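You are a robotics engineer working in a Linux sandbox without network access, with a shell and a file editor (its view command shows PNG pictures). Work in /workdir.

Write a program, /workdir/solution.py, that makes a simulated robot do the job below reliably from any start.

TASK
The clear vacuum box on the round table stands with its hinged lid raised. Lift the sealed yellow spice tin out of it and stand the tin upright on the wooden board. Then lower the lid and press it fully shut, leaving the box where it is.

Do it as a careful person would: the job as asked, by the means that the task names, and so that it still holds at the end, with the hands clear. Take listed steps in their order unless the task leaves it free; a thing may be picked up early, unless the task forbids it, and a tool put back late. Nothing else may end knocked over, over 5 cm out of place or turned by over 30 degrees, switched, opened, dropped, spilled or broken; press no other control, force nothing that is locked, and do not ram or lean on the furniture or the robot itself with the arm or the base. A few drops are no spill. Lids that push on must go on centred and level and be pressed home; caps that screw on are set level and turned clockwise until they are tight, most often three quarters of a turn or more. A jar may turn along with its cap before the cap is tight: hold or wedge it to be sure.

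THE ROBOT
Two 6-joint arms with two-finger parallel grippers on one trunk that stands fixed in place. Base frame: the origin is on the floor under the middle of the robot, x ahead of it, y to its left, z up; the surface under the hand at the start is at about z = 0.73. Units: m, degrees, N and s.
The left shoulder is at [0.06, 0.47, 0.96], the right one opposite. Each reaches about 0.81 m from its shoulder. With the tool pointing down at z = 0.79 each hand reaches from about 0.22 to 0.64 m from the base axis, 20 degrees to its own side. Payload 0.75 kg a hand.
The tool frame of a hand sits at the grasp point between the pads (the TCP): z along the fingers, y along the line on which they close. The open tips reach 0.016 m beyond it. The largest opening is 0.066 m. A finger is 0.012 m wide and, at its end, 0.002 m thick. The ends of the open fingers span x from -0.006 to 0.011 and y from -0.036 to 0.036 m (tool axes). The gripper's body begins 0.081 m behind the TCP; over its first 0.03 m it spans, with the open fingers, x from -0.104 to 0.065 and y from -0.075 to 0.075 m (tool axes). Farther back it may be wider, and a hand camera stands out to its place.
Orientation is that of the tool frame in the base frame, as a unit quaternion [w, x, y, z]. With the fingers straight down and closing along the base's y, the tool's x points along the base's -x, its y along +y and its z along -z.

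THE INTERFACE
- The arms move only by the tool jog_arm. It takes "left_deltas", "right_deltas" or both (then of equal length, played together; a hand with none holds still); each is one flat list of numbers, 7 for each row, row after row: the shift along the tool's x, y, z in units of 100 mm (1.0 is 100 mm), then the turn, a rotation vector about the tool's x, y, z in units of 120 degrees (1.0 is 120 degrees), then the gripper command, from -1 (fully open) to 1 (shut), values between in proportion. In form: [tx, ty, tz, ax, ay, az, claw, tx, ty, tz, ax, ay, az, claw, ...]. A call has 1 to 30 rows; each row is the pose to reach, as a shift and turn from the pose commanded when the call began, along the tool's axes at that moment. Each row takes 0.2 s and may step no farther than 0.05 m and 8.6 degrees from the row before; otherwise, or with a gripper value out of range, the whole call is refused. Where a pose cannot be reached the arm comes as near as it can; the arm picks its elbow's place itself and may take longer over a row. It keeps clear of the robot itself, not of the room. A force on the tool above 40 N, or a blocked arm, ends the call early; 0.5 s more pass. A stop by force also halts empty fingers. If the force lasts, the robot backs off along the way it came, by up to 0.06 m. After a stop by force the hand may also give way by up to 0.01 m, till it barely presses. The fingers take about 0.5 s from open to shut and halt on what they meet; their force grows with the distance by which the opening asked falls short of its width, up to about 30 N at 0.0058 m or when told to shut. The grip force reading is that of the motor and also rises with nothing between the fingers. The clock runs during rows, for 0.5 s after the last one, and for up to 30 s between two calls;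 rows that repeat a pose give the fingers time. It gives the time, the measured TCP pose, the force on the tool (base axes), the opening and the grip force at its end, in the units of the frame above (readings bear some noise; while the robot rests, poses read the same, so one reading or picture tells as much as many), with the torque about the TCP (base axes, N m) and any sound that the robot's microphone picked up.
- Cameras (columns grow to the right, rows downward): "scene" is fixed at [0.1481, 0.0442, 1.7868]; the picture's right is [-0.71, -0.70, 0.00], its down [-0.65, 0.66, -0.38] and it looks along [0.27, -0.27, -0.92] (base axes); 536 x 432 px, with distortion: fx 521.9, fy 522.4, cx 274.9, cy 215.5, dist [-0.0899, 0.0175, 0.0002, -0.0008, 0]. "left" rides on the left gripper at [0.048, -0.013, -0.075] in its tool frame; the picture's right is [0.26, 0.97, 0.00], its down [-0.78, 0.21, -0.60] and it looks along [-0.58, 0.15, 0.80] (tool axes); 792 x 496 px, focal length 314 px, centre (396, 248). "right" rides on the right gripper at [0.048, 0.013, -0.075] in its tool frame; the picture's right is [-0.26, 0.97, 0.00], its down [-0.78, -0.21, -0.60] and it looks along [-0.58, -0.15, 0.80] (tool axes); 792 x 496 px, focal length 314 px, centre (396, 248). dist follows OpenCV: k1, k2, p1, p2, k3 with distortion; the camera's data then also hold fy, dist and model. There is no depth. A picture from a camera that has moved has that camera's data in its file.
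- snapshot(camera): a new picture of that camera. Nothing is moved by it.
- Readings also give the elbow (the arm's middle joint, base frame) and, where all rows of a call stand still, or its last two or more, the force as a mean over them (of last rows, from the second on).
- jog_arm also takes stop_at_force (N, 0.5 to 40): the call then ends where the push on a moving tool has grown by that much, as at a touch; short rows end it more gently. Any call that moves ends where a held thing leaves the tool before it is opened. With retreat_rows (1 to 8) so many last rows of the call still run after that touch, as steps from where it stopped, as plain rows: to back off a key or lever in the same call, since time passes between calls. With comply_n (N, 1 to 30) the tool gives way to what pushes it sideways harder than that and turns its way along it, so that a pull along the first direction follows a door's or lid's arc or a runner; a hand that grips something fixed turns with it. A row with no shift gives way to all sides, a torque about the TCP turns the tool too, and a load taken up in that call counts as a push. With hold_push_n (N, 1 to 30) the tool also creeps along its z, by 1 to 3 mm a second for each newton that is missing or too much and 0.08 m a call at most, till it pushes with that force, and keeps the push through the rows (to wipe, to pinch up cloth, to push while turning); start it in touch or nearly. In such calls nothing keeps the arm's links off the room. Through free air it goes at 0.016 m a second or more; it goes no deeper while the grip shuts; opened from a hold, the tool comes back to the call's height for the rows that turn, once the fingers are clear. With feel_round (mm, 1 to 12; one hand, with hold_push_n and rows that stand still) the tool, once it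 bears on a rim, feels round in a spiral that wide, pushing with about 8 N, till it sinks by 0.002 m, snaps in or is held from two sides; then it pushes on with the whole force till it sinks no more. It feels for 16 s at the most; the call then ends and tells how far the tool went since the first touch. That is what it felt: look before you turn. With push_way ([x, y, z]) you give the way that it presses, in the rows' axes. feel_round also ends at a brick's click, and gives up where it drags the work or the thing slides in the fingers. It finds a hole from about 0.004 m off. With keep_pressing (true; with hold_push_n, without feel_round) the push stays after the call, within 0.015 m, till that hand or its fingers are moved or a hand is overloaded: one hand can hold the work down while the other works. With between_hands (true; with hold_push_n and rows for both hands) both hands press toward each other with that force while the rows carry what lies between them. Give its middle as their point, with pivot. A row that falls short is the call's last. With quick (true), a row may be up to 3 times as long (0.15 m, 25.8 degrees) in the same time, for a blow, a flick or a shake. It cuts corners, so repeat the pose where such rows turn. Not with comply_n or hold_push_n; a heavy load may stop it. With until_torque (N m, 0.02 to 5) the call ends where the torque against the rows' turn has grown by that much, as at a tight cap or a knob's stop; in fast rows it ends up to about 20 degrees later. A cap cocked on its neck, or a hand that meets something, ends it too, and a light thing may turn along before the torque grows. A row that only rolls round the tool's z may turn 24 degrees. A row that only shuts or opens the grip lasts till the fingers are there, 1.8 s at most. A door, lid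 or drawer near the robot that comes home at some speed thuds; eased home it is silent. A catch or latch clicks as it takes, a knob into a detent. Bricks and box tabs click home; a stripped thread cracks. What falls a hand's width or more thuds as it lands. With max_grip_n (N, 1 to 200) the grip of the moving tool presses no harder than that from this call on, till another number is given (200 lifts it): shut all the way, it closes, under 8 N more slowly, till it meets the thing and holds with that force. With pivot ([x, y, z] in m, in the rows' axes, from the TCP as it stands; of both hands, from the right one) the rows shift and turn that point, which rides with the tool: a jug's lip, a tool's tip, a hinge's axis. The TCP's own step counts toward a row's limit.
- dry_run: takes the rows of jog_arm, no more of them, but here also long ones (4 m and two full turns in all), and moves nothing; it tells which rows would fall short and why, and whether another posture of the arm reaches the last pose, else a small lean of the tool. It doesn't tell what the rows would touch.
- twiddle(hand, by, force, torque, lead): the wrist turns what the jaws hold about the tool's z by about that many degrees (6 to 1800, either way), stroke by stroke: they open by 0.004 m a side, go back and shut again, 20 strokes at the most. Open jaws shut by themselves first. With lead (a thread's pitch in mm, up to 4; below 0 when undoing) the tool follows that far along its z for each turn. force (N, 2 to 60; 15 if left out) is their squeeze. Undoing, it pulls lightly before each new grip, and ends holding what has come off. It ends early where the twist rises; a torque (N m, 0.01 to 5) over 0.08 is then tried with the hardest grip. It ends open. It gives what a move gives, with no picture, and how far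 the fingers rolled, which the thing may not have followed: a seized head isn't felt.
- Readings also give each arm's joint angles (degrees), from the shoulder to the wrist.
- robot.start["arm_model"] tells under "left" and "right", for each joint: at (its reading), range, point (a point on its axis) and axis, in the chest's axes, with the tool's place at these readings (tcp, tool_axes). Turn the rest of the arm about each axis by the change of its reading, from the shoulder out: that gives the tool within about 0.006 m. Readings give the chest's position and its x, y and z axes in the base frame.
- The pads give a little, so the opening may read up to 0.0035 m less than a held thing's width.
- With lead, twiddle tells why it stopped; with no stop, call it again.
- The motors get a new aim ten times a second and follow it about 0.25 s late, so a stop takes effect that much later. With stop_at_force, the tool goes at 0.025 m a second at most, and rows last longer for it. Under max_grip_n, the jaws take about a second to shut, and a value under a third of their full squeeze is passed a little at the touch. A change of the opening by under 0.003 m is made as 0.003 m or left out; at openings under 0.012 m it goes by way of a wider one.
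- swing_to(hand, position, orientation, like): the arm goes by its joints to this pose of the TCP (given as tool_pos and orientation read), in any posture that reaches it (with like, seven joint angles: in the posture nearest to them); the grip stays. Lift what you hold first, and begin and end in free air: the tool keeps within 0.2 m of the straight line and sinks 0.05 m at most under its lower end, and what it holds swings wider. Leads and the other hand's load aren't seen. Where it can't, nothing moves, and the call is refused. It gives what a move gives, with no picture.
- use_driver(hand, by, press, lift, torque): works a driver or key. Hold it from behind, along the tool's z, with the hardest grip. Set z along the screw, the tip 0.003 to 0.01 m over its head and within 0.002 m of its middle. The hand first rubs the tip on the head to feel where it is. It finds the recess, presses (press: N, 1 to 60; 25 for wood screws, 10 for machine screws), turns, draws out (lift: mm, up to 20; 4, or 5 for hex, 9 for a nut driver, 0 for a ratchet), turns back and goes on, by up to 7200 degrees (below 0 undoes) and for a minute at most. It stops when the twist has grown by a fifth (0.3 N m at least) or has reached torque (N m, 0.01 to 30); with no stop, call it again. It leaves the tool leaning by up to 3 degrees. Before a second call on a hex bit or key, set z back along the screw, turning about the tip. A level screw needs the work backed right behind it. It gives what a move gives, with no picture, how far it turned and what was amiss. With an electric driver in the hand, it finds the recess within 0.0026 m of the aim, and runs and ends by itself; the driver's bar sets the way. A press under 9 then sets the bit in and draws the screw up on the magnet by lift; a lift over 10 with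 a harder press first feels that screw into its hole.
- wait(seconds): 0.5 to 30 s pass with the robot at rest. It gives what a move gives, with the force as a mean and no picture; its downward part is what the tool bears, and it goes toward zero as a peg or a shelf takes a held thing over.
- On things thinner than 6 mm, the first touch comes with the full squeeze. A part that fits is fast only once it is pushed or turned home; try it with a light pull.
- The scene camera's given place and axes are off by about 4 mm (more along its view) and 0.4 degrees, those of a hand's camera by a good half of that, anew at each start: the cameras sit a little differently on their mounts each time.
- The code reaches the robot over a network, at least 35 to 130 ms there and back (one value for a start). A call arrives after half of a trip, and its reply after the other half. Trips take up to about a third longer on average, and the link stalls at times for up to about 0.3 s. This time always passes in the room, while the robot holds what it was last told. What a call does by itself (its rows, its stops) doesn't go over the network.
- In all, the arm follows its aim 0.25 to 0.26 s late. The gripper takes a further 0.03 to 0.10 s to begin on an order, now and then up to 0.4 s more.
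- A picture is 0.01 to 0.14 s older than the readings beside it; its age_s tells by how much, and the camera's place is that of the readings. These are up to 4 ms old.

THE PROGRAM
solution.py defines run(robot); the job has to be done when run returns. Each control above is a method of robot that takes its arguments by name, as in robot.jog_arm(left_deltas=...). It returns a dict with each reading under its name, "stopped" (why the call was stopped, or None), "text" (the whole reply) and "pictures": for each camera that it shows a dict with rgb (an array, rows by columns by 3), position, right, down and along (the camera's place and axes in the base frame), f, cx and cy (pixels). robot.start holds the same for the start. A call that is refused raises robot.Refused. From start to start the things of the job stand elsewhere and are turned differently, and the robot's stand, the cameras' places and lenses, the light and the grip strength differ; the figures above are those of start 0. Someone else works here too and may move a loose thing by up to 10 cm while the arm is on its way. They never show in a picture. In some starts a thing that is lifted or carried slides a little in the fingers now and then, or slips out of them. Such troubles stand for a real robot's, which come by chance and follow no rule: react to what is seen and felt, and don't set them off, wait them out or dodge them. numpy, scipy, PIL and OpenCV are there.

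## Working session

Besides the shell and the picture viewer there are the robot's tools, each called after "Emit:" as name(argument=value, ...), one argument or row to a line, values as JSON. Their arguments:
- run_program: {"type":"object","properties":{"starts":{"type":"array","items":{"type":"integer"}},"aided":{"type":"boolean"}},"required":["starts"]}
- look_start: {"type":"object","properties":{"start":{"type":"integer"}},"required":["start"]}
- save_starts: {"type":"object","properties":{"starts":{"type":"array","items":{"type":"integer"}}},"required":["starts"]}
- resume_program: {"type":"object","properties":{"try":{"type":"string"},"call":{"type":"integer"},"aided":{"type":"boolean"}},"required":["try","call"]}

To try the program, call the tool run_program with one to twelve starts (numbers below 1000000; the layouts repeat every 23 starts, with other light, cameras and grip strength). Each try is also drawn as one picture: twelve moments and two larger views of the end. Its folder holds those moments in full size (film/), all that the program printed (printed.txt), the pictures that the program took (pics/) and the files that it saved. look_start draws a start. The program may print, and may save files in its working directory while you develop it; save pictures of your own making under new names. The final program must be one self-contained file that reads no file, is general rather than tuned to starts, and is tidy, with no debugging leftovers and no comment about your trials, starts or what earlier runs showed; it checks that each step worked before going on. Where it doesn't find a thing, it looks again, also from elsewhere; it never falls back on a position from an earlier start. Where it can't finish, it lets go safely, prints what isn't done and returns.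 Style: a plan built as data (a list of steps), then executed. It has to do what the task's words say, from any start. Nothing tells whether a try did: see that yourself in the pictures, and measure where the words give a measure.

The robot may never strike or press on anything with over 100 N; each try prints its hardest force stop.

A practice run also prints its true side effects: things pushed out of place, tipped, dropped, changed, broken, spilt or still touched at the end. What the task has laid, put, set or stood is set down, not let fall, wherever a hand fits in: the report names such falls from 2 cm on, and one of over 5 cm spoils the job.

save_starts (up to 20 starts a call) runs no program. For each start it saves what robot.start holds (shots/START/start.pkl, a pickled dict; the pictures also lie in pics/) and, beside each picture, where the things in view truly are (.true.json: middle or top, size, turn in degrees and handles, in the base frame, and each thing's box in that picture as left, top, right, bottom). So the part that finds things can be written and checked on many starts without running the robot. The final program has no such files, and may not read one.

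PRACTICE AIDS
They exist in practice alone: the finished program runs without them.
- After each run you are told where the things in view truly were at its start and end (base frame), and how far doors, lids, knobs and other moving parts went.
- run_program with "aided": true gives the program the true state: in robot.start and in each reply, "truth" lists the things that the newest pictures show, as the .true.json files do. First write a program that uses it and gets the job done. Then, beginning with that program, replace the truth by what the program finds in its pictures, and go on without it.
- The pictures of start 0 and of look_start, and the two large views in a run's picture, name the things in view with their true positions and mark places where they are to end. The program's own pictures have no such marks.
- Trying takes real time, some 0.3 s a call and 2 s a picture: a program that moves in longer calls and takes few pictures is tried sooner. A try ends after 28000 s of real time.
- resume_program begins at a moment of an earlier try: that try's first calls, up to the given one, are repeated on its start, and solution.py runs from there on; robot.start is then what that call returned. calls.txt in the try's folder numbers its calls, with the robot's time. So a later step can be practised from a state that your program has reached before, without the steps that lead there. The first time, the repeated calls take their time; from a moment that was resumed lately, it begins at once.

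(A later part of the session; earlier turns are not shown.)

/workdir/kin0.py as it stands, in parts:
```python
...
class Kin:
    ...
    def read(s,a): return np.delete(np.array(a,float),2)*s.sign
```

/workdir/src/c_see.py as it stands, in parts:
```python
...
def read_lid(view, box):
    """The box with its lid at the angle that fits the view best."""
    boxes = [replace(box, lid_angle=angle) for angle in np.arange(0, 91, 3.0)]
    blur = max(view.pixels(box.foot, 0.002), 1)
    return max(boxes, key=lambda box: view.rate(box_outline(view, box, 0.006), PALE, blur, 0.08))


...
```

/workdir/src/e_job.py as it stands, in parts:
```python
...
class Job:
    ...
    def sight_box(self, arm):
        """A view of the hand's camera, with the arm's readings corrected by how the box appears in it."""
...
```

```bash
cd /workdir && cat src/e_job.py; cat wrap.py mk.sh show.py env.py dev.py
```

```text
# ---------------------------------------------------------------- the steps

@dataclass
class Held:
    """The tin in a hand: how far below its cap it is gripped, and the tool axes in its frame."""
    arm: Arm
    depth: float
    hold: np.ndarray

    def tin(self):
        axes = self.arm.axes @ self.hold.T
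        return Tin(self.arm.position + self.arm.axes @ PAD - (Tin.HEIGHT / 2 - self.depth) * axes[:, 2], axes)


class Job:
    """What is known of the things, and the steps that act on them. A step that fails raises Trouble."""

    def __init__(self, robot):
        self.robot = robot
        self.arms = [Arm(robot, hand) for hand in HANDS]
        self.box = self.board = self.tin = self.held = self.table_view = None
        self.surveyed = self.tin_placed = self.lid_latched = False

    def obstacles(self):
        if self.box is None:
            return [UNSEEN, PLATFORM]
        return [replace(TABLE, origin=0.02 * UP), PLATFORM, *self.box.solids().values(), *self.standing_things()]

    def standing_things(self):
        return [self.tin.block()] if self.tin and not self.held else []

    def travel(self, arm, posture):
        arm.withdraw()
        spheres = hand_spheres(arm.opening)
        if self.held and self.held.arm is arm:
            load = self.held.tin().spheres()
            spheres = np.r_[spheres, np.c_[(load[:, :3] - arm.position) @ arm.axes, load[:, 3]]]
        arm.follow(plan_route(arm, posture, spheres, self.obstacles()))

    def park(self, arm):
        if np.abs(arm.now - arm.parked).max() > 5:
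            self.travel(arm, arm.parked)

    # Looking

    def scene_view(self):
        view = View(self.robot.snapshot(camera="scene")["pictures"]["scene"])
        cover_robot(view, self.arms)
        return view

    def search(self, name, finder, least):
        """Find a thing with the scene camera or, failing that, with the hands' cameras."""
        for view in (self.table_view, None):
            rating, thing = finder(view or self.scene_view())
            if rating > least:
                return thing
        raise Trouble(f"the {name} is not to be seen")

    def survey(self):
        self.table_view = view = self.scene_view()
        lid_angle = self.box.lid_angle if self.box else 90.0
        self.box = self.search("box", lambda view: find_box(view, lid_angle), 0.4)
        self.board = self.search("board", find_board, 0.35)
        if self.tin is None:
            self.tin = Tin.standing(self.box.foot + Box.FLOOR * UP)
        self.surveyed = True

    def sight_box(self, arm):
        """A view of the hand's camera, with the arm's readings corrected by how the box appears in it."""
        view = hand_view(arm)
        rating, motion = register(view, self.box, arm.position)
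        if rating < 0.3:
            self.surveyed = False
            raise Trouble("the box is not where it was")
        arm.correct(motion)
        return view

    def sight_tin(self, view, reach):
        rating, tin = find_standing_tin(view, self.tin, reach)
        if rating < 0.55:
            raise Trouble("the tin is not where it was")
        self.tin = tin

    def sight_board(self, view):
        """Bring the board's place up to date; returns the shift by which it differs."""
        rating, board = follow_board(view, self.board)
        if rating < 0.3:
            return np.zeros(3)
        shift, self.board = board.foot - self.board.foot, board
        return shift

    # The tin

    def approach(self, transfer):
        """Go in along the fingers, looking at the tin at every stop, till it is between them."""
        arm, axes = transfer.arm, transfer.axes

        def station(distance):
            return grasp_point(self.tin, transfer.depth, axes) - distance * axes[:, 2]

        def aim(reach, with_box):
            in_box = self.box.holds(self.tin.middle)
            self.sight_tin(self.sight_box(arm) if with_box and in_box else hand_view(arm), reach)
            if with_box and hold_costs(arm, self.tin, transfer.depth, (self.tin.axes.T @ axes)[None], self.box) \
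                    > transfer.cost + 0.3:
                raise Trouble("the tin stands elsewhere than planned for")

        self.travel(arm, arm.joints(station(LOOK), axes))
        aim(0.1, True)
        arm.way_out = -0.08 * axes[:, 2]
        for distance in (HOVER, 0.035, 0):
            for _ in range(3):
                arm.glide(station(distance), axes, 0.002)
                aim(0.1 if distance == HOVER else 0.012, distance == HOVER)
                miss = (station(distance) - arm.position) @ axes
                if abs(miss[1]) < 0.003 and norm(miss) < 0.006:
                    break
            else:
                raise Trouble("the fingers do not get round the tin")

    def grip(self, transfer):
        arm = transfer.arm
        arm.set_grip(SHUT)
        self.held = Held(arm, transfer.depth, self.tin.axes.T @ arm.axes)
        self.tin_placed = False
        self.check_hold()
        arm.way_out = lift_of(self.tin, self.box)

    def check_hold(self):
        arm = self.held.arm
        if abs(arm.opening - 2 * Tin.RADIUS + 0.002) > 0.006:
            self.held = self.tin = None
            self.surveyed = False
            arm.set_grip(OPEN)
            raise Trouble("the tin is not in the fingers")

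    def lift(self, arm):
        arm.withdraw()
        self.check_hold()

    def put_down(self, goal):
        """Carry the tin over its goal, and lower it till the arm is held up by it."""
        arm, depth = self.held.arm, self.held.depth
        on_board = self.board.inset(goal.middle) > 0
        cost, axes = plan_put(arm, depth, self.held.hold, goal, self.box)
        if cost > COST_LIMIT:
            raise Trouble("the tin's place is out of reach")
        point = grasp_point(goal, depth, axes)
        self.travel(arm, arm.joints(point + 0.08 * UP, axes))
        for height in (0.05, 0.024):
            self.check_hold()
            if on_board:
                view = hand_view(arm)
                view.cover(self.held.tin().block().corners(), 2)
                shift = self.sight_board(view)
                if norm(shift) > 0.03:
                    raise Trouble("the board lies elsewhere than planned for")
                point = point + shift
            arm.glide(point + height * UP, axes, 0.003)
            arm.way_out = 0.05 * UP
        for height in np.arange(0.02, -0.025, -0.004):
            if arm.press(point + height * UP, axes) > 0.005:
                break
        arm.relax()
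        self.check_hold()

    def release(self, arm):
        self.tin = Tin.standing(self.held.tin().middle - Tin.HEIGHT / 2 * UP)
        self.held = None
        arm.set_grip(OPEN)
        arm.way_out = -HOVER * arm.axes[:, 2]
        arm.withdraw()

    def check_tin(self, arm):
        """See whether the tin stands, and whether on the board."""
        arm.glide(arm.position - (LOOK - HOVER) * arm.axes[:, 2], arm.axes)
        view = hand_view(arm)
        self.sight_tin(view, 0.03)
        if self.board.inset(self.tin.middle) > -0.02:
            view.cover(self.tin.block().corners(), 2)
            self.sight_board(view)
        self.tin_placed = self.board.inset(self.tin.middle) > Tin.RADIUS

    # The lid

    def push_lid(self, push):
        if not self.tin_placed:
            raise Trouble("the tin does not stand on the board")
        arm, axes = push.arm, push.axes
        self.travel(arm, arm.joints(push.lookout(self.box), axes))
        if arm.grip != OPEN:
            arm.set_grip(OPEN)
        self.box = read_lid(self.sight_box(arm), self.box)
        arm.set_grip(SHUT)
        over, behind = push.way_in(self.box)
        self.travel(arm, arm.joints(over, axes))
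        arm.glide(behind, axes, 0.003)
        arm.way_out, arm.heard_click = 0.05 * UP, False
        last = max(push.angle, 6)
        arc = [push.touching(self.box, angle) for angle in np.linspace(max(self.box.lid_angle, last), last, 16)]
        self.box = replace(self.box, lid_angle=last)
        arm.follow(arm.joints(np.array(arc), axes), 0.01, free=False)

    def press_lid(self, push):
        arm, home = push.arm, push.touching(self.box, 0)
        for depth in np.arange(-0.008, 0.04, 0.004):
            if arm.heard_click:
                break
            try:
                arm.press(home - depth * UP, push.axes)
            except Stopped:
                break
        self.box = replace(self.box, lid_angle=0)
        self.lid_latched = arm.heard_click
        arm.withdraw()
        if not self.lid_latched:
            raise Trouble("the lid's catch has not taken")

    def stopovers(self):
        """Free places on the table, within reach of both arms, where the tin can wait."""
        tins = [Tin.standing(shift + [0.36, 0, TABLE_Z]) for shift in shifts(0.16, 0.02)]
        chosen = []
        for tin in sorted(tins, key=lambda tin: norm(tin.middle[:2] - [0.33, 0])):
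            if (min(block.distance(tin.middle) for block in (PLATFORM, *self.box.solids().values())) > 0.09
                    and self.board.inset(tin.middle) < -0.045
                    and all(norm(tin.middle - other.middle) > 0.07 for other in chosen)):
                chosen.append(tin)
        return chosen[:3]


# ---------------------------------------------------------------- the plan

def parking(job, but=None):
    return [(f"park the {arm.hand} arm", job.park, arm) for arm in job.arms if arm is not but]


def putting(job, arm, goal):
    return [("lift the tin", job.lift, arm), ("set the tin down", job.put_down, goal),
            ("let go of the tin", job.release, arm), ("check that the tin stands", job.check_tin, arm)]


def build_plan(job):
    """The steps still to do, as far as they can be planned from what is known: (name, action, arguments)."""
    if job.held:
        held = job.held
        goals = board_goals(job.board) + [(tin, 1.0) for tin in job.stopovers()]
        goal, _ = min(goals, key=lambda g: plan_put(held.arm, held.depth, held.hold, g[0], job.box)[0] + g[1])
        return putting(job, held.arm, goal)
    if not job.surveyed:
        return parking(job) + [("survey the table", job.survey)]
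    plan = []
    if not job.tin_placed:
        for transfer in plan_transfers(job.arms, job.tin, job.box, job.board, job.stopovers()):
            plan += parking(job, but=transfer.arm)
            plan += [("reach for the tin", job.approach, transfer), ("grip the tin", job.grip, transfer)]
            plan += putting(job, transfer.arm, transfer.goal)
        return plan
    if not job.lid_latched:
        box = job.box
        if box.lid_angle > AJAR + 15:
            swing = plan_lid_push(job.arms, box, LID_SPOTS, AJAR, job.standing_things())
            plan += parking(job, but=swing.arm) + [("swing the lid down", job.push_lid, swing)]
            box = replace(box, lid_angle=AJAR)
        press = plan_lid_push(job.arms, box, [TAB], 0, job.standing_things())
        plan += parking(job, but=press.arm)
        plan += [("lower the lid", job.push_lid, press), ("press the lid home", job.press_lid, press)]
        return plan + parking(job)
    return plan


def execute(plan):
    for name, action, *arguments in plan:
        try:
            action(*arguments)
        except Trouble as trouble:
            raise Trouble(f"{name}: {trouble}") from trouble


def run(robot):
    job = Job(robot)
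    for arm in job.arms:
        arm.anchor()
    troubles = 0
    while troubles < 6:
        try:
            plan = build_plan(job)
            if not plan:
                print("The tin stands on the board and the lid is shut.")
                return
            execute(plan)
        except (Trouble, robot.Refused) as trouble:
            troubles += 1
            print(f"Planning anew after: {trouble}")
    print("Not done")


# ======== development wrapper
import pickle, time as _time, traceback
np.set_printoptions(precision=4,suppress=True,linewidth=200)
import builtins as _b
_TXT=[]
def print(*a):
    line=' '.join(str(x) for x in a); _TXT.append(line)
    if not line.startswith((' ','STEP')): _b.print(line)
_LOG=[]; _S={'step':'start','truth':{},'n':0}
def _mm(x): return np.round(np.asarray(x)*1000,1).tolist()
def _truth(r):
    if r.get('truth'):
        for t in r['truth']: _S['truth'][t['name']]=t
_send=Arm.send
def send(self,aims):
    try: _send(self,aims)
    except Stopped as e:
        print('   STOPPED',e); raise
    finally:
        r=self.reply; h=[l for l in r['text'].split('\n') if l.startswith('heard')]
        print(f"    t={r['clock']:.1f} {self.hand} at {_mm(self.position)} F {self.force.round().tolist()} o {self.opening*1000:.1f} g {r[self.hand+'_gripper_force']} slack {self.slack(self.now):.0f}",*h)
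Arm.send=send
_press=Arm.press
def press(self,p,a):
    lag=_press(self,p,a); print(f'      lag {_mm(self.position-p)}'); return lag
Arm.press=press
_hv=hand_view
def hand_view(arm):
    v=_hv(arm); r=_S['snap']; _truth(r); _S['n']+=1; job=_S['job']
    _LOG.append(dict(n=_S['n'],step=_S['step'],cam=arm.hand,pic=r['pictures'][arm.hand],truth=r.get('truth'),pose=(arm.position-arm.shift,arm.twist.T@arm.axes),opening=arm.opening,shift=arm.shift,twist=arm.twist,mount=arm.mount_error,
        box=job.box and dict(job.box.__dict__),board=job.board and dict(job.board.__dict__),tin=(job.held.tin() if job.held else job.tin) and dict((job.held.tin() if job.held else job.tin).__dict__),held=bool(job.held)))
    t=[t for t in r.get('truth') or [] if t['name']=='spice tin']
    print(f"   view {_S['n']} mount {arm.mount_rating:.2f} {_mm(arm.mount_error)}",*[(x['centre'],x['tilt']) for x in t]); return v
_sv=Job.scene_view
def scene_view(self):
    r=self.robot.snapshot(camera='scene'); _truth(r); _S['n']+=1
    _LOG.append(dict(n=_S['n'],step=_S['step'],cam='scene',pic=r['pictures']['scene'],truth=r.get('truth'),q=[a.now for a in self.arms]))
    view=View(r['pictures']['scene']); cover_robot(view,self.arms); return view
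Job.scene_view=scene_view
def _wrap(name,fmt):
    f=globals()[name]
    def g(*a,**k):
        t=_time.time(); r=f(*a,**k); print(f'   {name}:',fmt(r,*a),f'({_time.time()-t:.1f}s)'); return r
    globals()[name]=g
def _thing(r,*a):
    x=r[1]
    if x is None: return 'none'
    if isinstance(x,Tin): return f'{r[0]:.2f} {_mm(x.middle)} {x.axes[:,2].round(2).tolist()}'
    return f'{r[0]:.2f} {_mm(x.foot[:2])} {x.heading:.1f}'
for _n in ('find_box','find_board','follow_board','find_standing_tin','find_tin'):
    if _n in globals(): _wrap(_n,_thing)
_wrap('register',lambda r,v,b,p:f'{r[0]:.2f} shift {_mm(r[1].point(p)-p)} turn {rotation_vector(r[1].axes).round(1).tolist()}')
_wrap('read_lid',lambda r,*a:f"{r.lid_angle} true {_S['truth'].get('vacuum box lid',{}).get('now')}")
def _d(A):
    z=A[:,2]; return f"hd {(np.degrees(np.arctan2(z[1],z[0]))-_S['job'].box.heading+180)%360-180:.0f} tilt {np.degrees(np.arccos(-z[2])):.0f} lean {np.degrees(np.arcsin(A[2,1])):.0f} xz {A[2,0]:.2f}"
_wrap('plan_transfers',lambda r,arms,tin,box,*a:f'tin in box frame {_mm((tin.middle-box.foot)@box.axes)} '+str([(x.arm.hand,x.depth,round(float(x.cost),2),_d(x.axes),_mm(x.goal.middle)) for x in r]))
_wrap('plan_lid_push',lambda r,*a:f'{r.arm.hand} {r.spot} {_d(r.axes)}')
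_wrap('plan_route',lambda r,arm,*a:f'{norm(np.diff(arm.pose(r)[0],axis=0)).sum():.2f} m, joints {np.abs(np.diff(r,axis=0)).sum(0).round()}, z {arm.pose(r)[0][:,2].min():.3f}..{arm.pose(r)[0][:,2].max():.3f}')
_execute=execute
def execute(plan):
    for s in plan:
        _S['step']=s[0]; print('STEP',s[0]); _execute([s])
_init=Job.__init__
def init(self,robot): _init(self,robot); _S['job']=self
Job.__init__=init
_run=run
def run(robot):
    class P:
        def __getattr__(s,k): return getattr(robot,k)
        def snapshot(s,camera): _S['snap']=robot.snapshot(camera=camera); return _S['snap']
    try: _run(P())
    except Exception: print(traceback.format_exc())
    open('log.txt','w').write('\n'.join(_TXT)+'\n')
    pickle.dump(_LOG,open('data.pkl','wb'))
#!/bin/bash
cd /workdir; if [ "$1" = final ]; then cat src/*.py > solution.py; else cat src/*.py wrap.py $2 > solution.py; fi; python3 -c "import solution"
exec(open('env.py').read())
def view_of(d):
    if d['cam']=='scene': return View(d['pic']),None
    a=Replay(d['cam']); a.shift,a.twist,a.mount_error,a.mount_rating=d['shift'],d['twist'],d['mount'],2; a.put(d['pic'],d['pose'],d['opening'])
    return hand_view(a),a
def runlog(r): return {d['n']:d for d in pickle.load(open(glob.glob(f'runs/{r}')[0]+'/data.pkl','rb'))}
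if __name__=='__main__':
    D=runlog(sys.argv[1]); ims=[]
    for n in map(int,sys.argv[2:]):
        d=D[n]; v,a=view_of(d); o=[]
        if d.get('box'): o=[box_outline(v,Box(**d['box']),.005),board_outline(v,Board(**d['board']),.005)]
        if d.get('tin'): o.append(ring(Tin(**d['tin']),.035,np.arange(0,360,10)))
        im=draw(d['pic'],v,o); cv2.putText(im,f"{n} {d['step']}",(5,20),0,.6,(255,255,255),2); ims.append(im)
    mont(ims,2 if len(ims)<5 else 3,scale=1 if len(ims)<5 else .7)
import os
for f in ('a_geo','b_arm','c_see','d_plan','e_job'): exec(open(f'/workdir/src/{f}.py').read())
import pickle,json,time,glob,sys
from mont import mont
from dev import load
np.set_printoptions(precision=4,suppress=True,linewidth=170)
class FakeRobot:
    def __init__(s,start): s.start=start
def truth(th):
    l=th['vacuum box lid']; a=np.array(l['axis']); a/=norm(a); b=np.cross(a,UP); bd=th['cheese board']
    return Box(np.r_[(np.array(l['pivot'])-.075*b)[:2],.73],np.degrees(np.arctan2(b[1],b[0]))),Board(np.r_[bd['centre'][:2],.73],bd['yaw'])
def draw(pic,view,outs,sc=1,crop=None):
    im=(255*(pic['rgb'][...,::-1]/255.)**.7).astype('uint8'); im=cv2.resize(im,None,fx=sc,fy=sc,interpolation=cv2.INTER_CUBIC)
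    m=cv2.resize(view.open,None,fx=sc,fy=sc)<.5; im[m]=im[m]*[1,.8,.8]+[30*0,0,0]
    for o,col in zip(outs,[(0,255,0),(0,0,255),(255,255,0),(255,0,255)]):
        px,n=view.trace(o)
        for p,d in zip(px,n):
            if np.abs(p).max()<3000:
                q=((p+.5)*sc-.5); cv2.line(im,tuple((q*16).astype(int)),tuple(((q-d*3)*16).astype(int)),col,1,cv2.LINE_AA,4)
    if crop is not None:
        c=view.project(crop[0])*sc; im=cv2.getRectSubPix(im,(crop[1],crop[1]),(float(c[0]),float(c[1])))
    return im
class FakeArm:
    def __init__(s,hand,pose,opening=.066): s.hand=hand; s.side=-1 if hand=='left' else 1; s.position,s.axes=pose; s.opening=opening
def pic_of(path):
    p=json.load(open(path+'.json')); p['rgb']=cv2.imread(path+'.png')[...,::-1].copy(); return p
def arm_of(p,hand):
    sd=1 if hand=='right' else -1
    C=np.array([[-.26*sd,.97,0],[-.78,-.21*sd,-.6],[-.58,-.15*sd,.8]]).T
    u,_,vt=np.linalg.svd(np.array([p['right'],p['down'],p['along']]).T@C.T); R=u@vt
    return FakeArm(hand,(np.array(p['position'])-R@[.048,.013*sd,-.075],R))

class Replay(Arm):
    def __init__(s,hand):
        s.hand=hand; s.side=-1 if hand=='left' else 1; s.robot=s; s.shift=np.zeros(3); s.twist=np.eye(3); s.mount_error=np.zeros(3); s.mount_rating=.8
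    def put(s,pic,pose,opening=.066):
        h=s.hand; s.heard_click=False; s.r={'text':'','pictures':{h:pic},h+'_joint angles':np.zeros(7),h+'_tool_pos':pose[0],h+'_orientation':np.roll(Rotation.from_matrix(pose[1]).as_quat(),1),h+'_ft_force':np.zeros(3),h+'_opening':opening}
    def snapshot(s,camera): return s.r
    def wait(s,seconds): return s.r
import json,pickle,numpy as np,cv2
from scipy.spatial.transform import Rotation as Rot
def load(i):
    s=pickle.load(open(f'shots/{i}/start.pkl','rb'))
    th={}
    for c in ['left','right','scene']:
        for t in json.load(open(f'shots/{i}/pics/000_{c}.true.json'))['things']: th[t['name']]=t
    return s,th
def proj(p,X):
    R=np.array([p['right'],p['down'],p['along']]); c=(np.asarray(X)-p['position'])@R.T
    x=c[...,:2]/c[...,2:]
    if 'dist' in p:
        k1,k2,p1,p2,k3=p['dist']; r2=(x**2).sum(-1,keepdims=True)
        u,v=x[...,:1],x[...,1:]
        x=x*(1+k1*r2+k2*r2**2+k3*r2**3)+np.concatenate([2*p1*u*v+p2*(r2+2*u*u),p1*(r2+2*v*v)+2*p2*u*v],-1)
    return x*[p['f'],p.get('fy',p['f'])]+[p['cx'],p['cy']]
def boardpts(b):
    y=np.radians(b['yaw']);u=np.array([np.cos(y),np.sin(y),0]);v=np.array([-np.sin(y),np.cos(y),0])
    return np.array([b['centre']+s*.09*u+t*.05*v+[0,0,z] for s in(-1,1) for t in(-1,1) for z in(-.006,.006)])
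```

```bash
cd /workdir && ls runs && cat runs/011_start10/log.txt | cut -c1-190 | head -90; cat mont.py
```

```text
003_start0
004_start0
005_start8
006_start0
006_start3
006_start8
007_start0
007_start1
007_start13
008_start17
008_start21
008_start22
008_start35
008_start6
008_start8
009_start13
010_start13
011_start0
011_start1
011_start10
011_start35
011_start6
011_start8
STEP park the left arm
   plan_route: 0.57 m, joints [92. 46. 46.  0.  4. 58.], z 1.121..1.159 (0.0s)
    t=8.3 left at [230.0, 587.9, 1147.2] F [8.0, 4.0, 10.0] o 65.9 g 0.2 slack 16
STEP park the right arm
   plan_route: 0.55 m, joints [92. 40. 32.  0.  4. 58.], z 1.096..1.148 (0.0s)
    t=14.7 right at [230.6, -588.3, 1146.1] F [10.0, -5.0, 8.0] o 65.9 g 0.0 slack 16
STEP survey the table
   find_box: 0.75 [557.9, -4.6] -44.5 (3.5s)
   find_board: 0.58 [302.8, -174.2] 124.7 (1.4s)
   plan_transfers: tin in box frame [0.0, 0.0, 41.0] [('left', 0.022, 0.21, 'hd -0 tilt 36 lean 0 xz -0.59', [302.8, -174.2, 777.0])] (1.6s)
STEP park the right arm
STEP reach for the tin
   plan_route: 0.73 m, joints [75. 57. 18.  2. 71.  3.], z 0.910..1.143 (0.0s)
    t=27.7 left at [495.6, 59.8, 906.7] F [-13.0, 12.0, 1.0] o 65.9 g 0.1 slack 22
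   view 2 mount 0.89 [1.1, -1.1, 2.0] ([0.569, -0.003, 0.771], 0)
   register: 0.52 shift [-12.6, -7.6, 2.8] turn [2.5, -2.1, -4.5] (0.3s)
   find_standing_tin: 0.76 [554.7, -1.8, 774.5] [0.0, 0.0, 1.0] (0.3s)
    t=32.0 left at [529.1, 26.1, 845.5] F [-17.0, 15.0, 1.0] o 65.9 g 0.1 slack 20
   view 3 mount 0.92 [1.0, -1.2, 2.3] ([0.541, 0.009, 0.771], 0)
   register: 0.48 shift [-3.6, -0.1, -1.5] turn [-0.1, -0.6, 0.3] (0.5s)
   find_standing_tin: 0.53 [611.6, 2.4, 772.8] [0.0, 0.0, 1.0] (0.5s)
Planning anew after: reach for the tin: the tin is not where it was
   plan_transfers: tin in box frame [-4.2, -0.2, 44.5] [('left', 0.022, 0.24, 'hd -0 tilt 36 lean 0 xz -0.59', [302.8, -174.2, 777.0])] (3.1s)
STEP park the right arm
STEP reach for the tin
    t=37.8 left at [492.5, 59.1, 910.2] F [14.0, -14.0, -4.0] o 65.9 g 0.0 slack 20
   plan_route: 0.00 m, joints [0. 0. 1. 1. 2. 1.], z 0.910..0.914 (0.0s)
    t=38.6 left at [492.6, 60.7, 913.9] F [-3.0, 2.0, -9.0] o 65.9 g 0.1 slack 22
   view 4 mount 0.93 [0.7, -1.3, 2.1] ([0.541, 0.009, 0.771], 0)
   register: 0.56 shift [11.6, -11.9, 3.4] turn [2.4, 2.4, 2.1] (0.4s)
   find_standing_tin: 0.55 [528.8, 7.8, 775.9] [0.0, 0.0, 1.0] (0.3s)
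Planning anew after: reach for the tin: the tin stands elsewhere than planned for
   plan_transfers: tin in box frame [-29.4, -11.6, 45.9] [('left', 0.012, 0.3, 'hd -0 tilt 24 lean 0 xz -0.41', [302.8, -174.2, 777.0])] (10.1s)
STEP park the right arm
STEP reach for the tin
   plan_route: 0.03 m, joints [ 1.  0.  7.  0. 16.  0.], z 0.918..0.941 (0.0s)
    t=48.9 left at [486.3, 51.5, 939.4] F [-2.0, 2.0, -8.0] o 65.9 g 0.0 slack 36
   view 5 mount 0.93 [0.7, -1.3, 2.1] ([0.541, 0.009, 0.771], 0)
   register: 0.56 shift [-7.3, 13.3, -2.6] turn [-2.8, -1.8, -2.2] (0.3s)
   find_standing_tin: 0.74 [527.8, 9.5, 775.0] [0.0, 0.0, 1.0] (0.2s)
    t=53.4 left at [509.9, 27.4, 863.3] F [-18.0, 19.0, -1.0] o 65.9 g 0.1 slack 19
   view 6 mount 0.93 [0.7, -1.3, 2.1] ([0.541, 0.009, 0.771], 0)
   register: 0.60 shift [-1.4, -0.3, -0.6] turn [-0.0, 0.1, 0.1] (0.3s)
   find_standing_tin: 0.71 [528.7, 8.0, 773.2] [0.0, 0.0, 1.0] (0.3s)
    t=56.6 left at [518.2, 16.4, 833.4] F [-20.0, 18.0, 2.0] o 65.9 g 0.0 slack 13
   view 7 mount 0.93 [0.7, -1.3, 2.1] ([0.541, 0.009, 0.771], 0)
   find_standing_tin: 0.75 [529.8, 7.9, 772.6] [0.0, 0.0, 1.0] (0.1s)
    t=59.4 left at [530.1, 6.9, 800.6] F [-25.0, 21.0, 2.0] o 65.9 g 0.0 slack 6
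   view 8 mount 0.93 [0.7, -1.3, 2.1] ([0.541, 0.009, 0.771], 0)
   find_standing_tin: 0.75 [530.0, 8.2, 772.9] [0.0, 0.0, 1.0] (0.1s)
STEP grip the tin
    t=62.4 left at [530.4, 7.0, 800.7] F [-24.0, 21.0, 3.0] o 50.9 g 28.0 slack 5
STEP lift the tin
   STOPPED stopped in row 10 (left hand): the held thing left the tool; the commanded pose is now the measured one
    t=66.2 left at [531.3, 7.2, 896.9] F [16.0, -16.0, 2.0] o 0.0 g 21.7 slack 2
Planning anew after: lift the tin: stopped in row 10 (left hand): the held thing left the tool; the commanded pose is now the measured one
STEP lift the tin
    t=68.1 left at [531.9, 7.7, 895.3] F [17.0, -15.0, 2.0] o 65.7 g 0.1 slack 2
Planning anew after: lift the tin: the tin is not in the fingers
STEP park the left arm
   plan_route: 0.81 m, joints [75. 82. 65.  2. 37.  2.], z 0.911..1.149 (0.0s)
    t=78.0 left at [216.4, 582.2, 1148.3] F [9.0, 4.0, 7.0] o 65.7 g 0.2 slack 16
STEP park the right arm
STEP survey the table
   find_box: 0.75 [557.9, -4.3] -44.6 (1.6s)
   find_board: 0.56 [302.7, -174.0] 124.7 (0.8s)
   plan_transfers: tin in box frame [0.0, 0.0, 41.0] [('left', 0.022, 0.23, 'hd -0 tilt 36 lean 0 xz -0.59', [302.7, -174.0, 777.0])] (1.2s)
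STEP park the right arm
STEP reach for the tin
   plan_route: 0.73 m, joints [74. 58. 19.  4. 70.  1.], z 0.910..1.145 (0.0s)
    t=90.5 left at [494.6, 58.8, 908.4] F [-12.0, 11.0, 2.0] o 65.7 g 0.0 slack 22
   view 10 mount 0.93 [0.7, -1.3, 2.1] ([0.584, 0.028, 0.762], 90)
   register: 0.58 shift [-0.6, -1.2, 1.2] turn [0.6, -0.4, 0.1] (0.3s)
   find_standing_tin: 0.61 [554.2, 47.8, 768.8] [0.0, 0.0, 1.0] (0.3s)
Planning anew after: reach for the tin: the tin stands elsewhere than planned for
   plan_transfers: tin in box frame [-39.3, 34.5, 38.8] [('right', 0.022, 0.7, 'hd 95 tilt 44 lean 0 xz -0.69', [302.7, -174.0, 777.0])] (10.8s)
STEP park the left arm
   plan_route: 0.72 m, joints [74. 58. 19.  4. 70.  1.], z 0.921..1.149 (0.0s)
    t=111.9 left at [215.9, 580.8, 1149.7] F [8.0, 5.0, 8.0] o 65.7 g 0.0 slack 16
STEP reach for the tin
   plan_route: 0.72 m, joints [74. 57. 13. 13. 82. 16.], z 0.895..1.137 (1.0s)
    t=121.7 right at [488.1, -34.7, 893.9] F [-11.0, -11.0, 3.0] o 65.9 g 0.0 slack 8
   view 11 mount 0.80 [0.0, 0.0, 0.0] ([0.584, 0.028, 0.762], 90)
   register: 0.55 shift [-2.7, -5.8, -7.6] turn [1.1, 4.6, -0.5] (0.3s)
   find_standing_tin: 0.41 [595.5, 60.9, 769.0] [0.0, 0.0, 1.0] (0.3s)
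Planning anew after: reach for the tin: the tin is not where it was
Not done
import sys,cv2,numpy as np
def mont(ims,cols,out='v/h.png',scale=1):
    h=max(a.shape[0] for a in ims);w=max(a.shape[1] for a in ims)
    ims=[cv2.copyMakeBorder(a,0,h-a.shape[0],0,w-a.shape[1],0) for a in ims]
    while len(ims)%cols: ims.append(ims[0]*0)
    m=np.vstack([np.hstack(ims[i:i+cols]) for i in range(0,len(ims),cols)])
    cv2.imwrite(out,cv2.resize(m,None,fx=scale,fy=scale,interpolation=cv2.INTER_AREA if scale<1 else cv2.INTER_CUBIC))
if __name__=='__main__':
    mont([cv2.imread(f) for f in sys.argv[3:]],int(sys.argv[1]),scale=float(sys.argv[2]))
```

```bash
cd /workdir && python3 show.py 011_start10 2 5 10 11 && ls v
```

```text
T.pkl
d_plan_old.py
full.png
h.png
ims.pkl
m0.png
m1.png
m2.png
m3.png
mean_left.png
mean_right.png
reg.pkl
reg2.pkl
z.png
```

View /workdir/v/h.png

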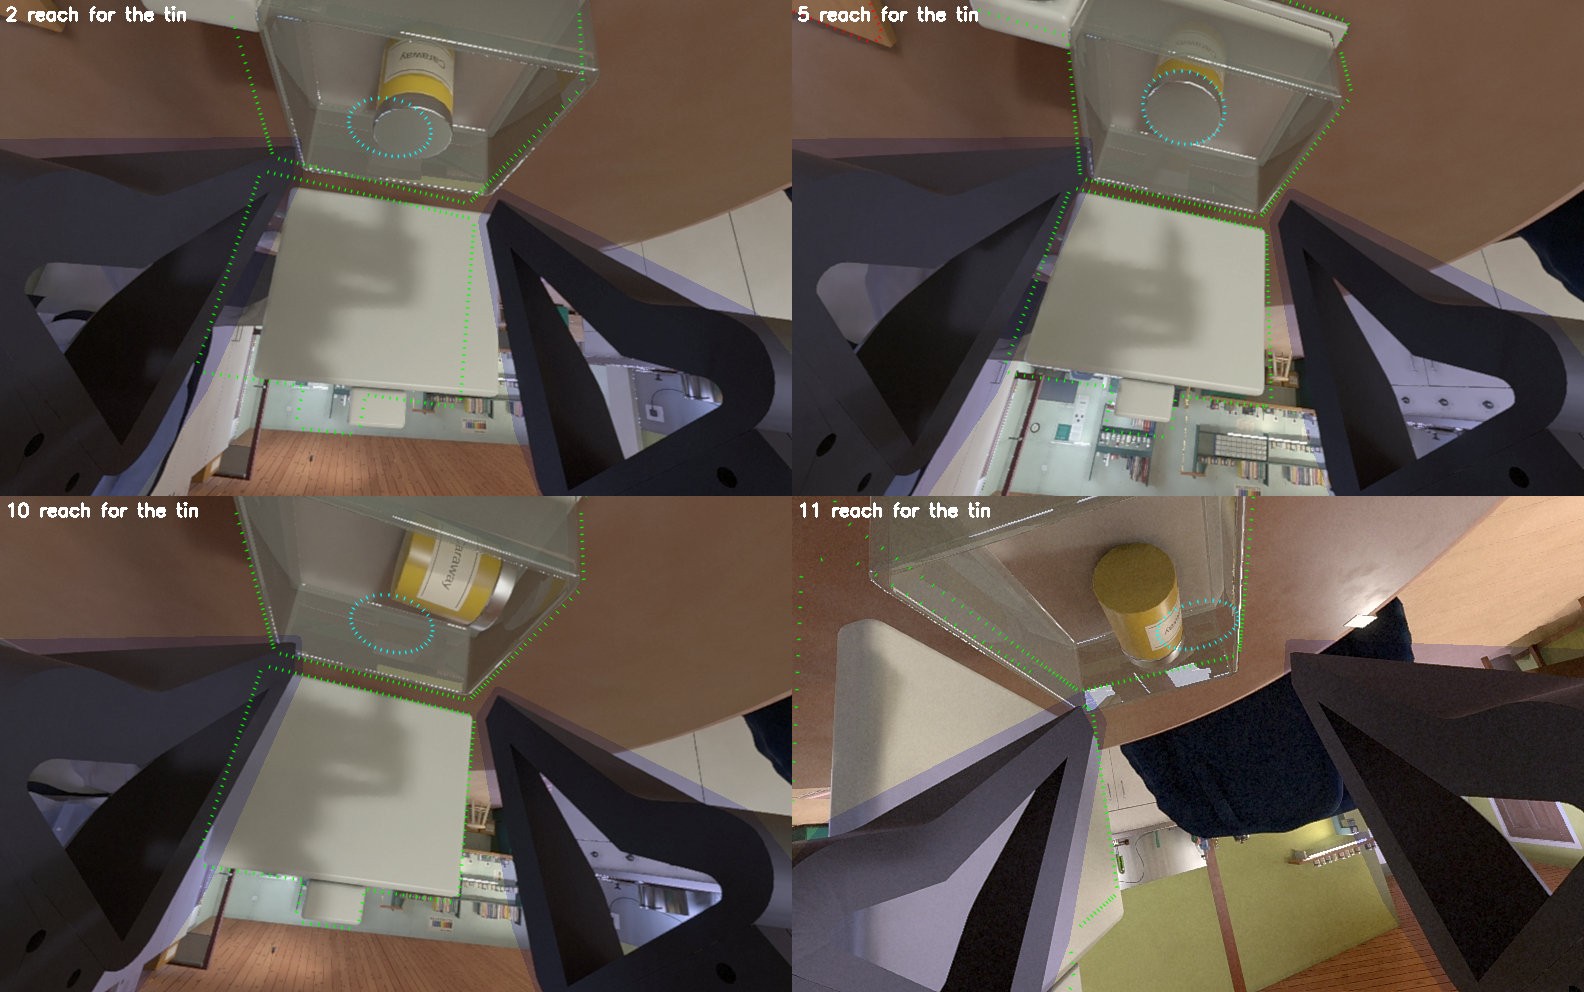

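```bash
cd /workdir && python3 - <<'E'
s=open('src/e_job.py').read()
s=s.replace("        self.box = read_lid(self.sight_box(arm), self.box)\n","        view = self.sight_box(arm)\n        if self.box.lid_angle < 90:\n            self.box = read_lid(view, self.box)\n")
s=s.replace("troubles < 6","troubles < 8")
open('src/e_job.py','w').write(s)
E
./mk.sh dev; nproc; free -g | head -2
```

```text
2
               total        used        free      shared  buff/cache   available
Mem:               3           0           3           0           0           3
```

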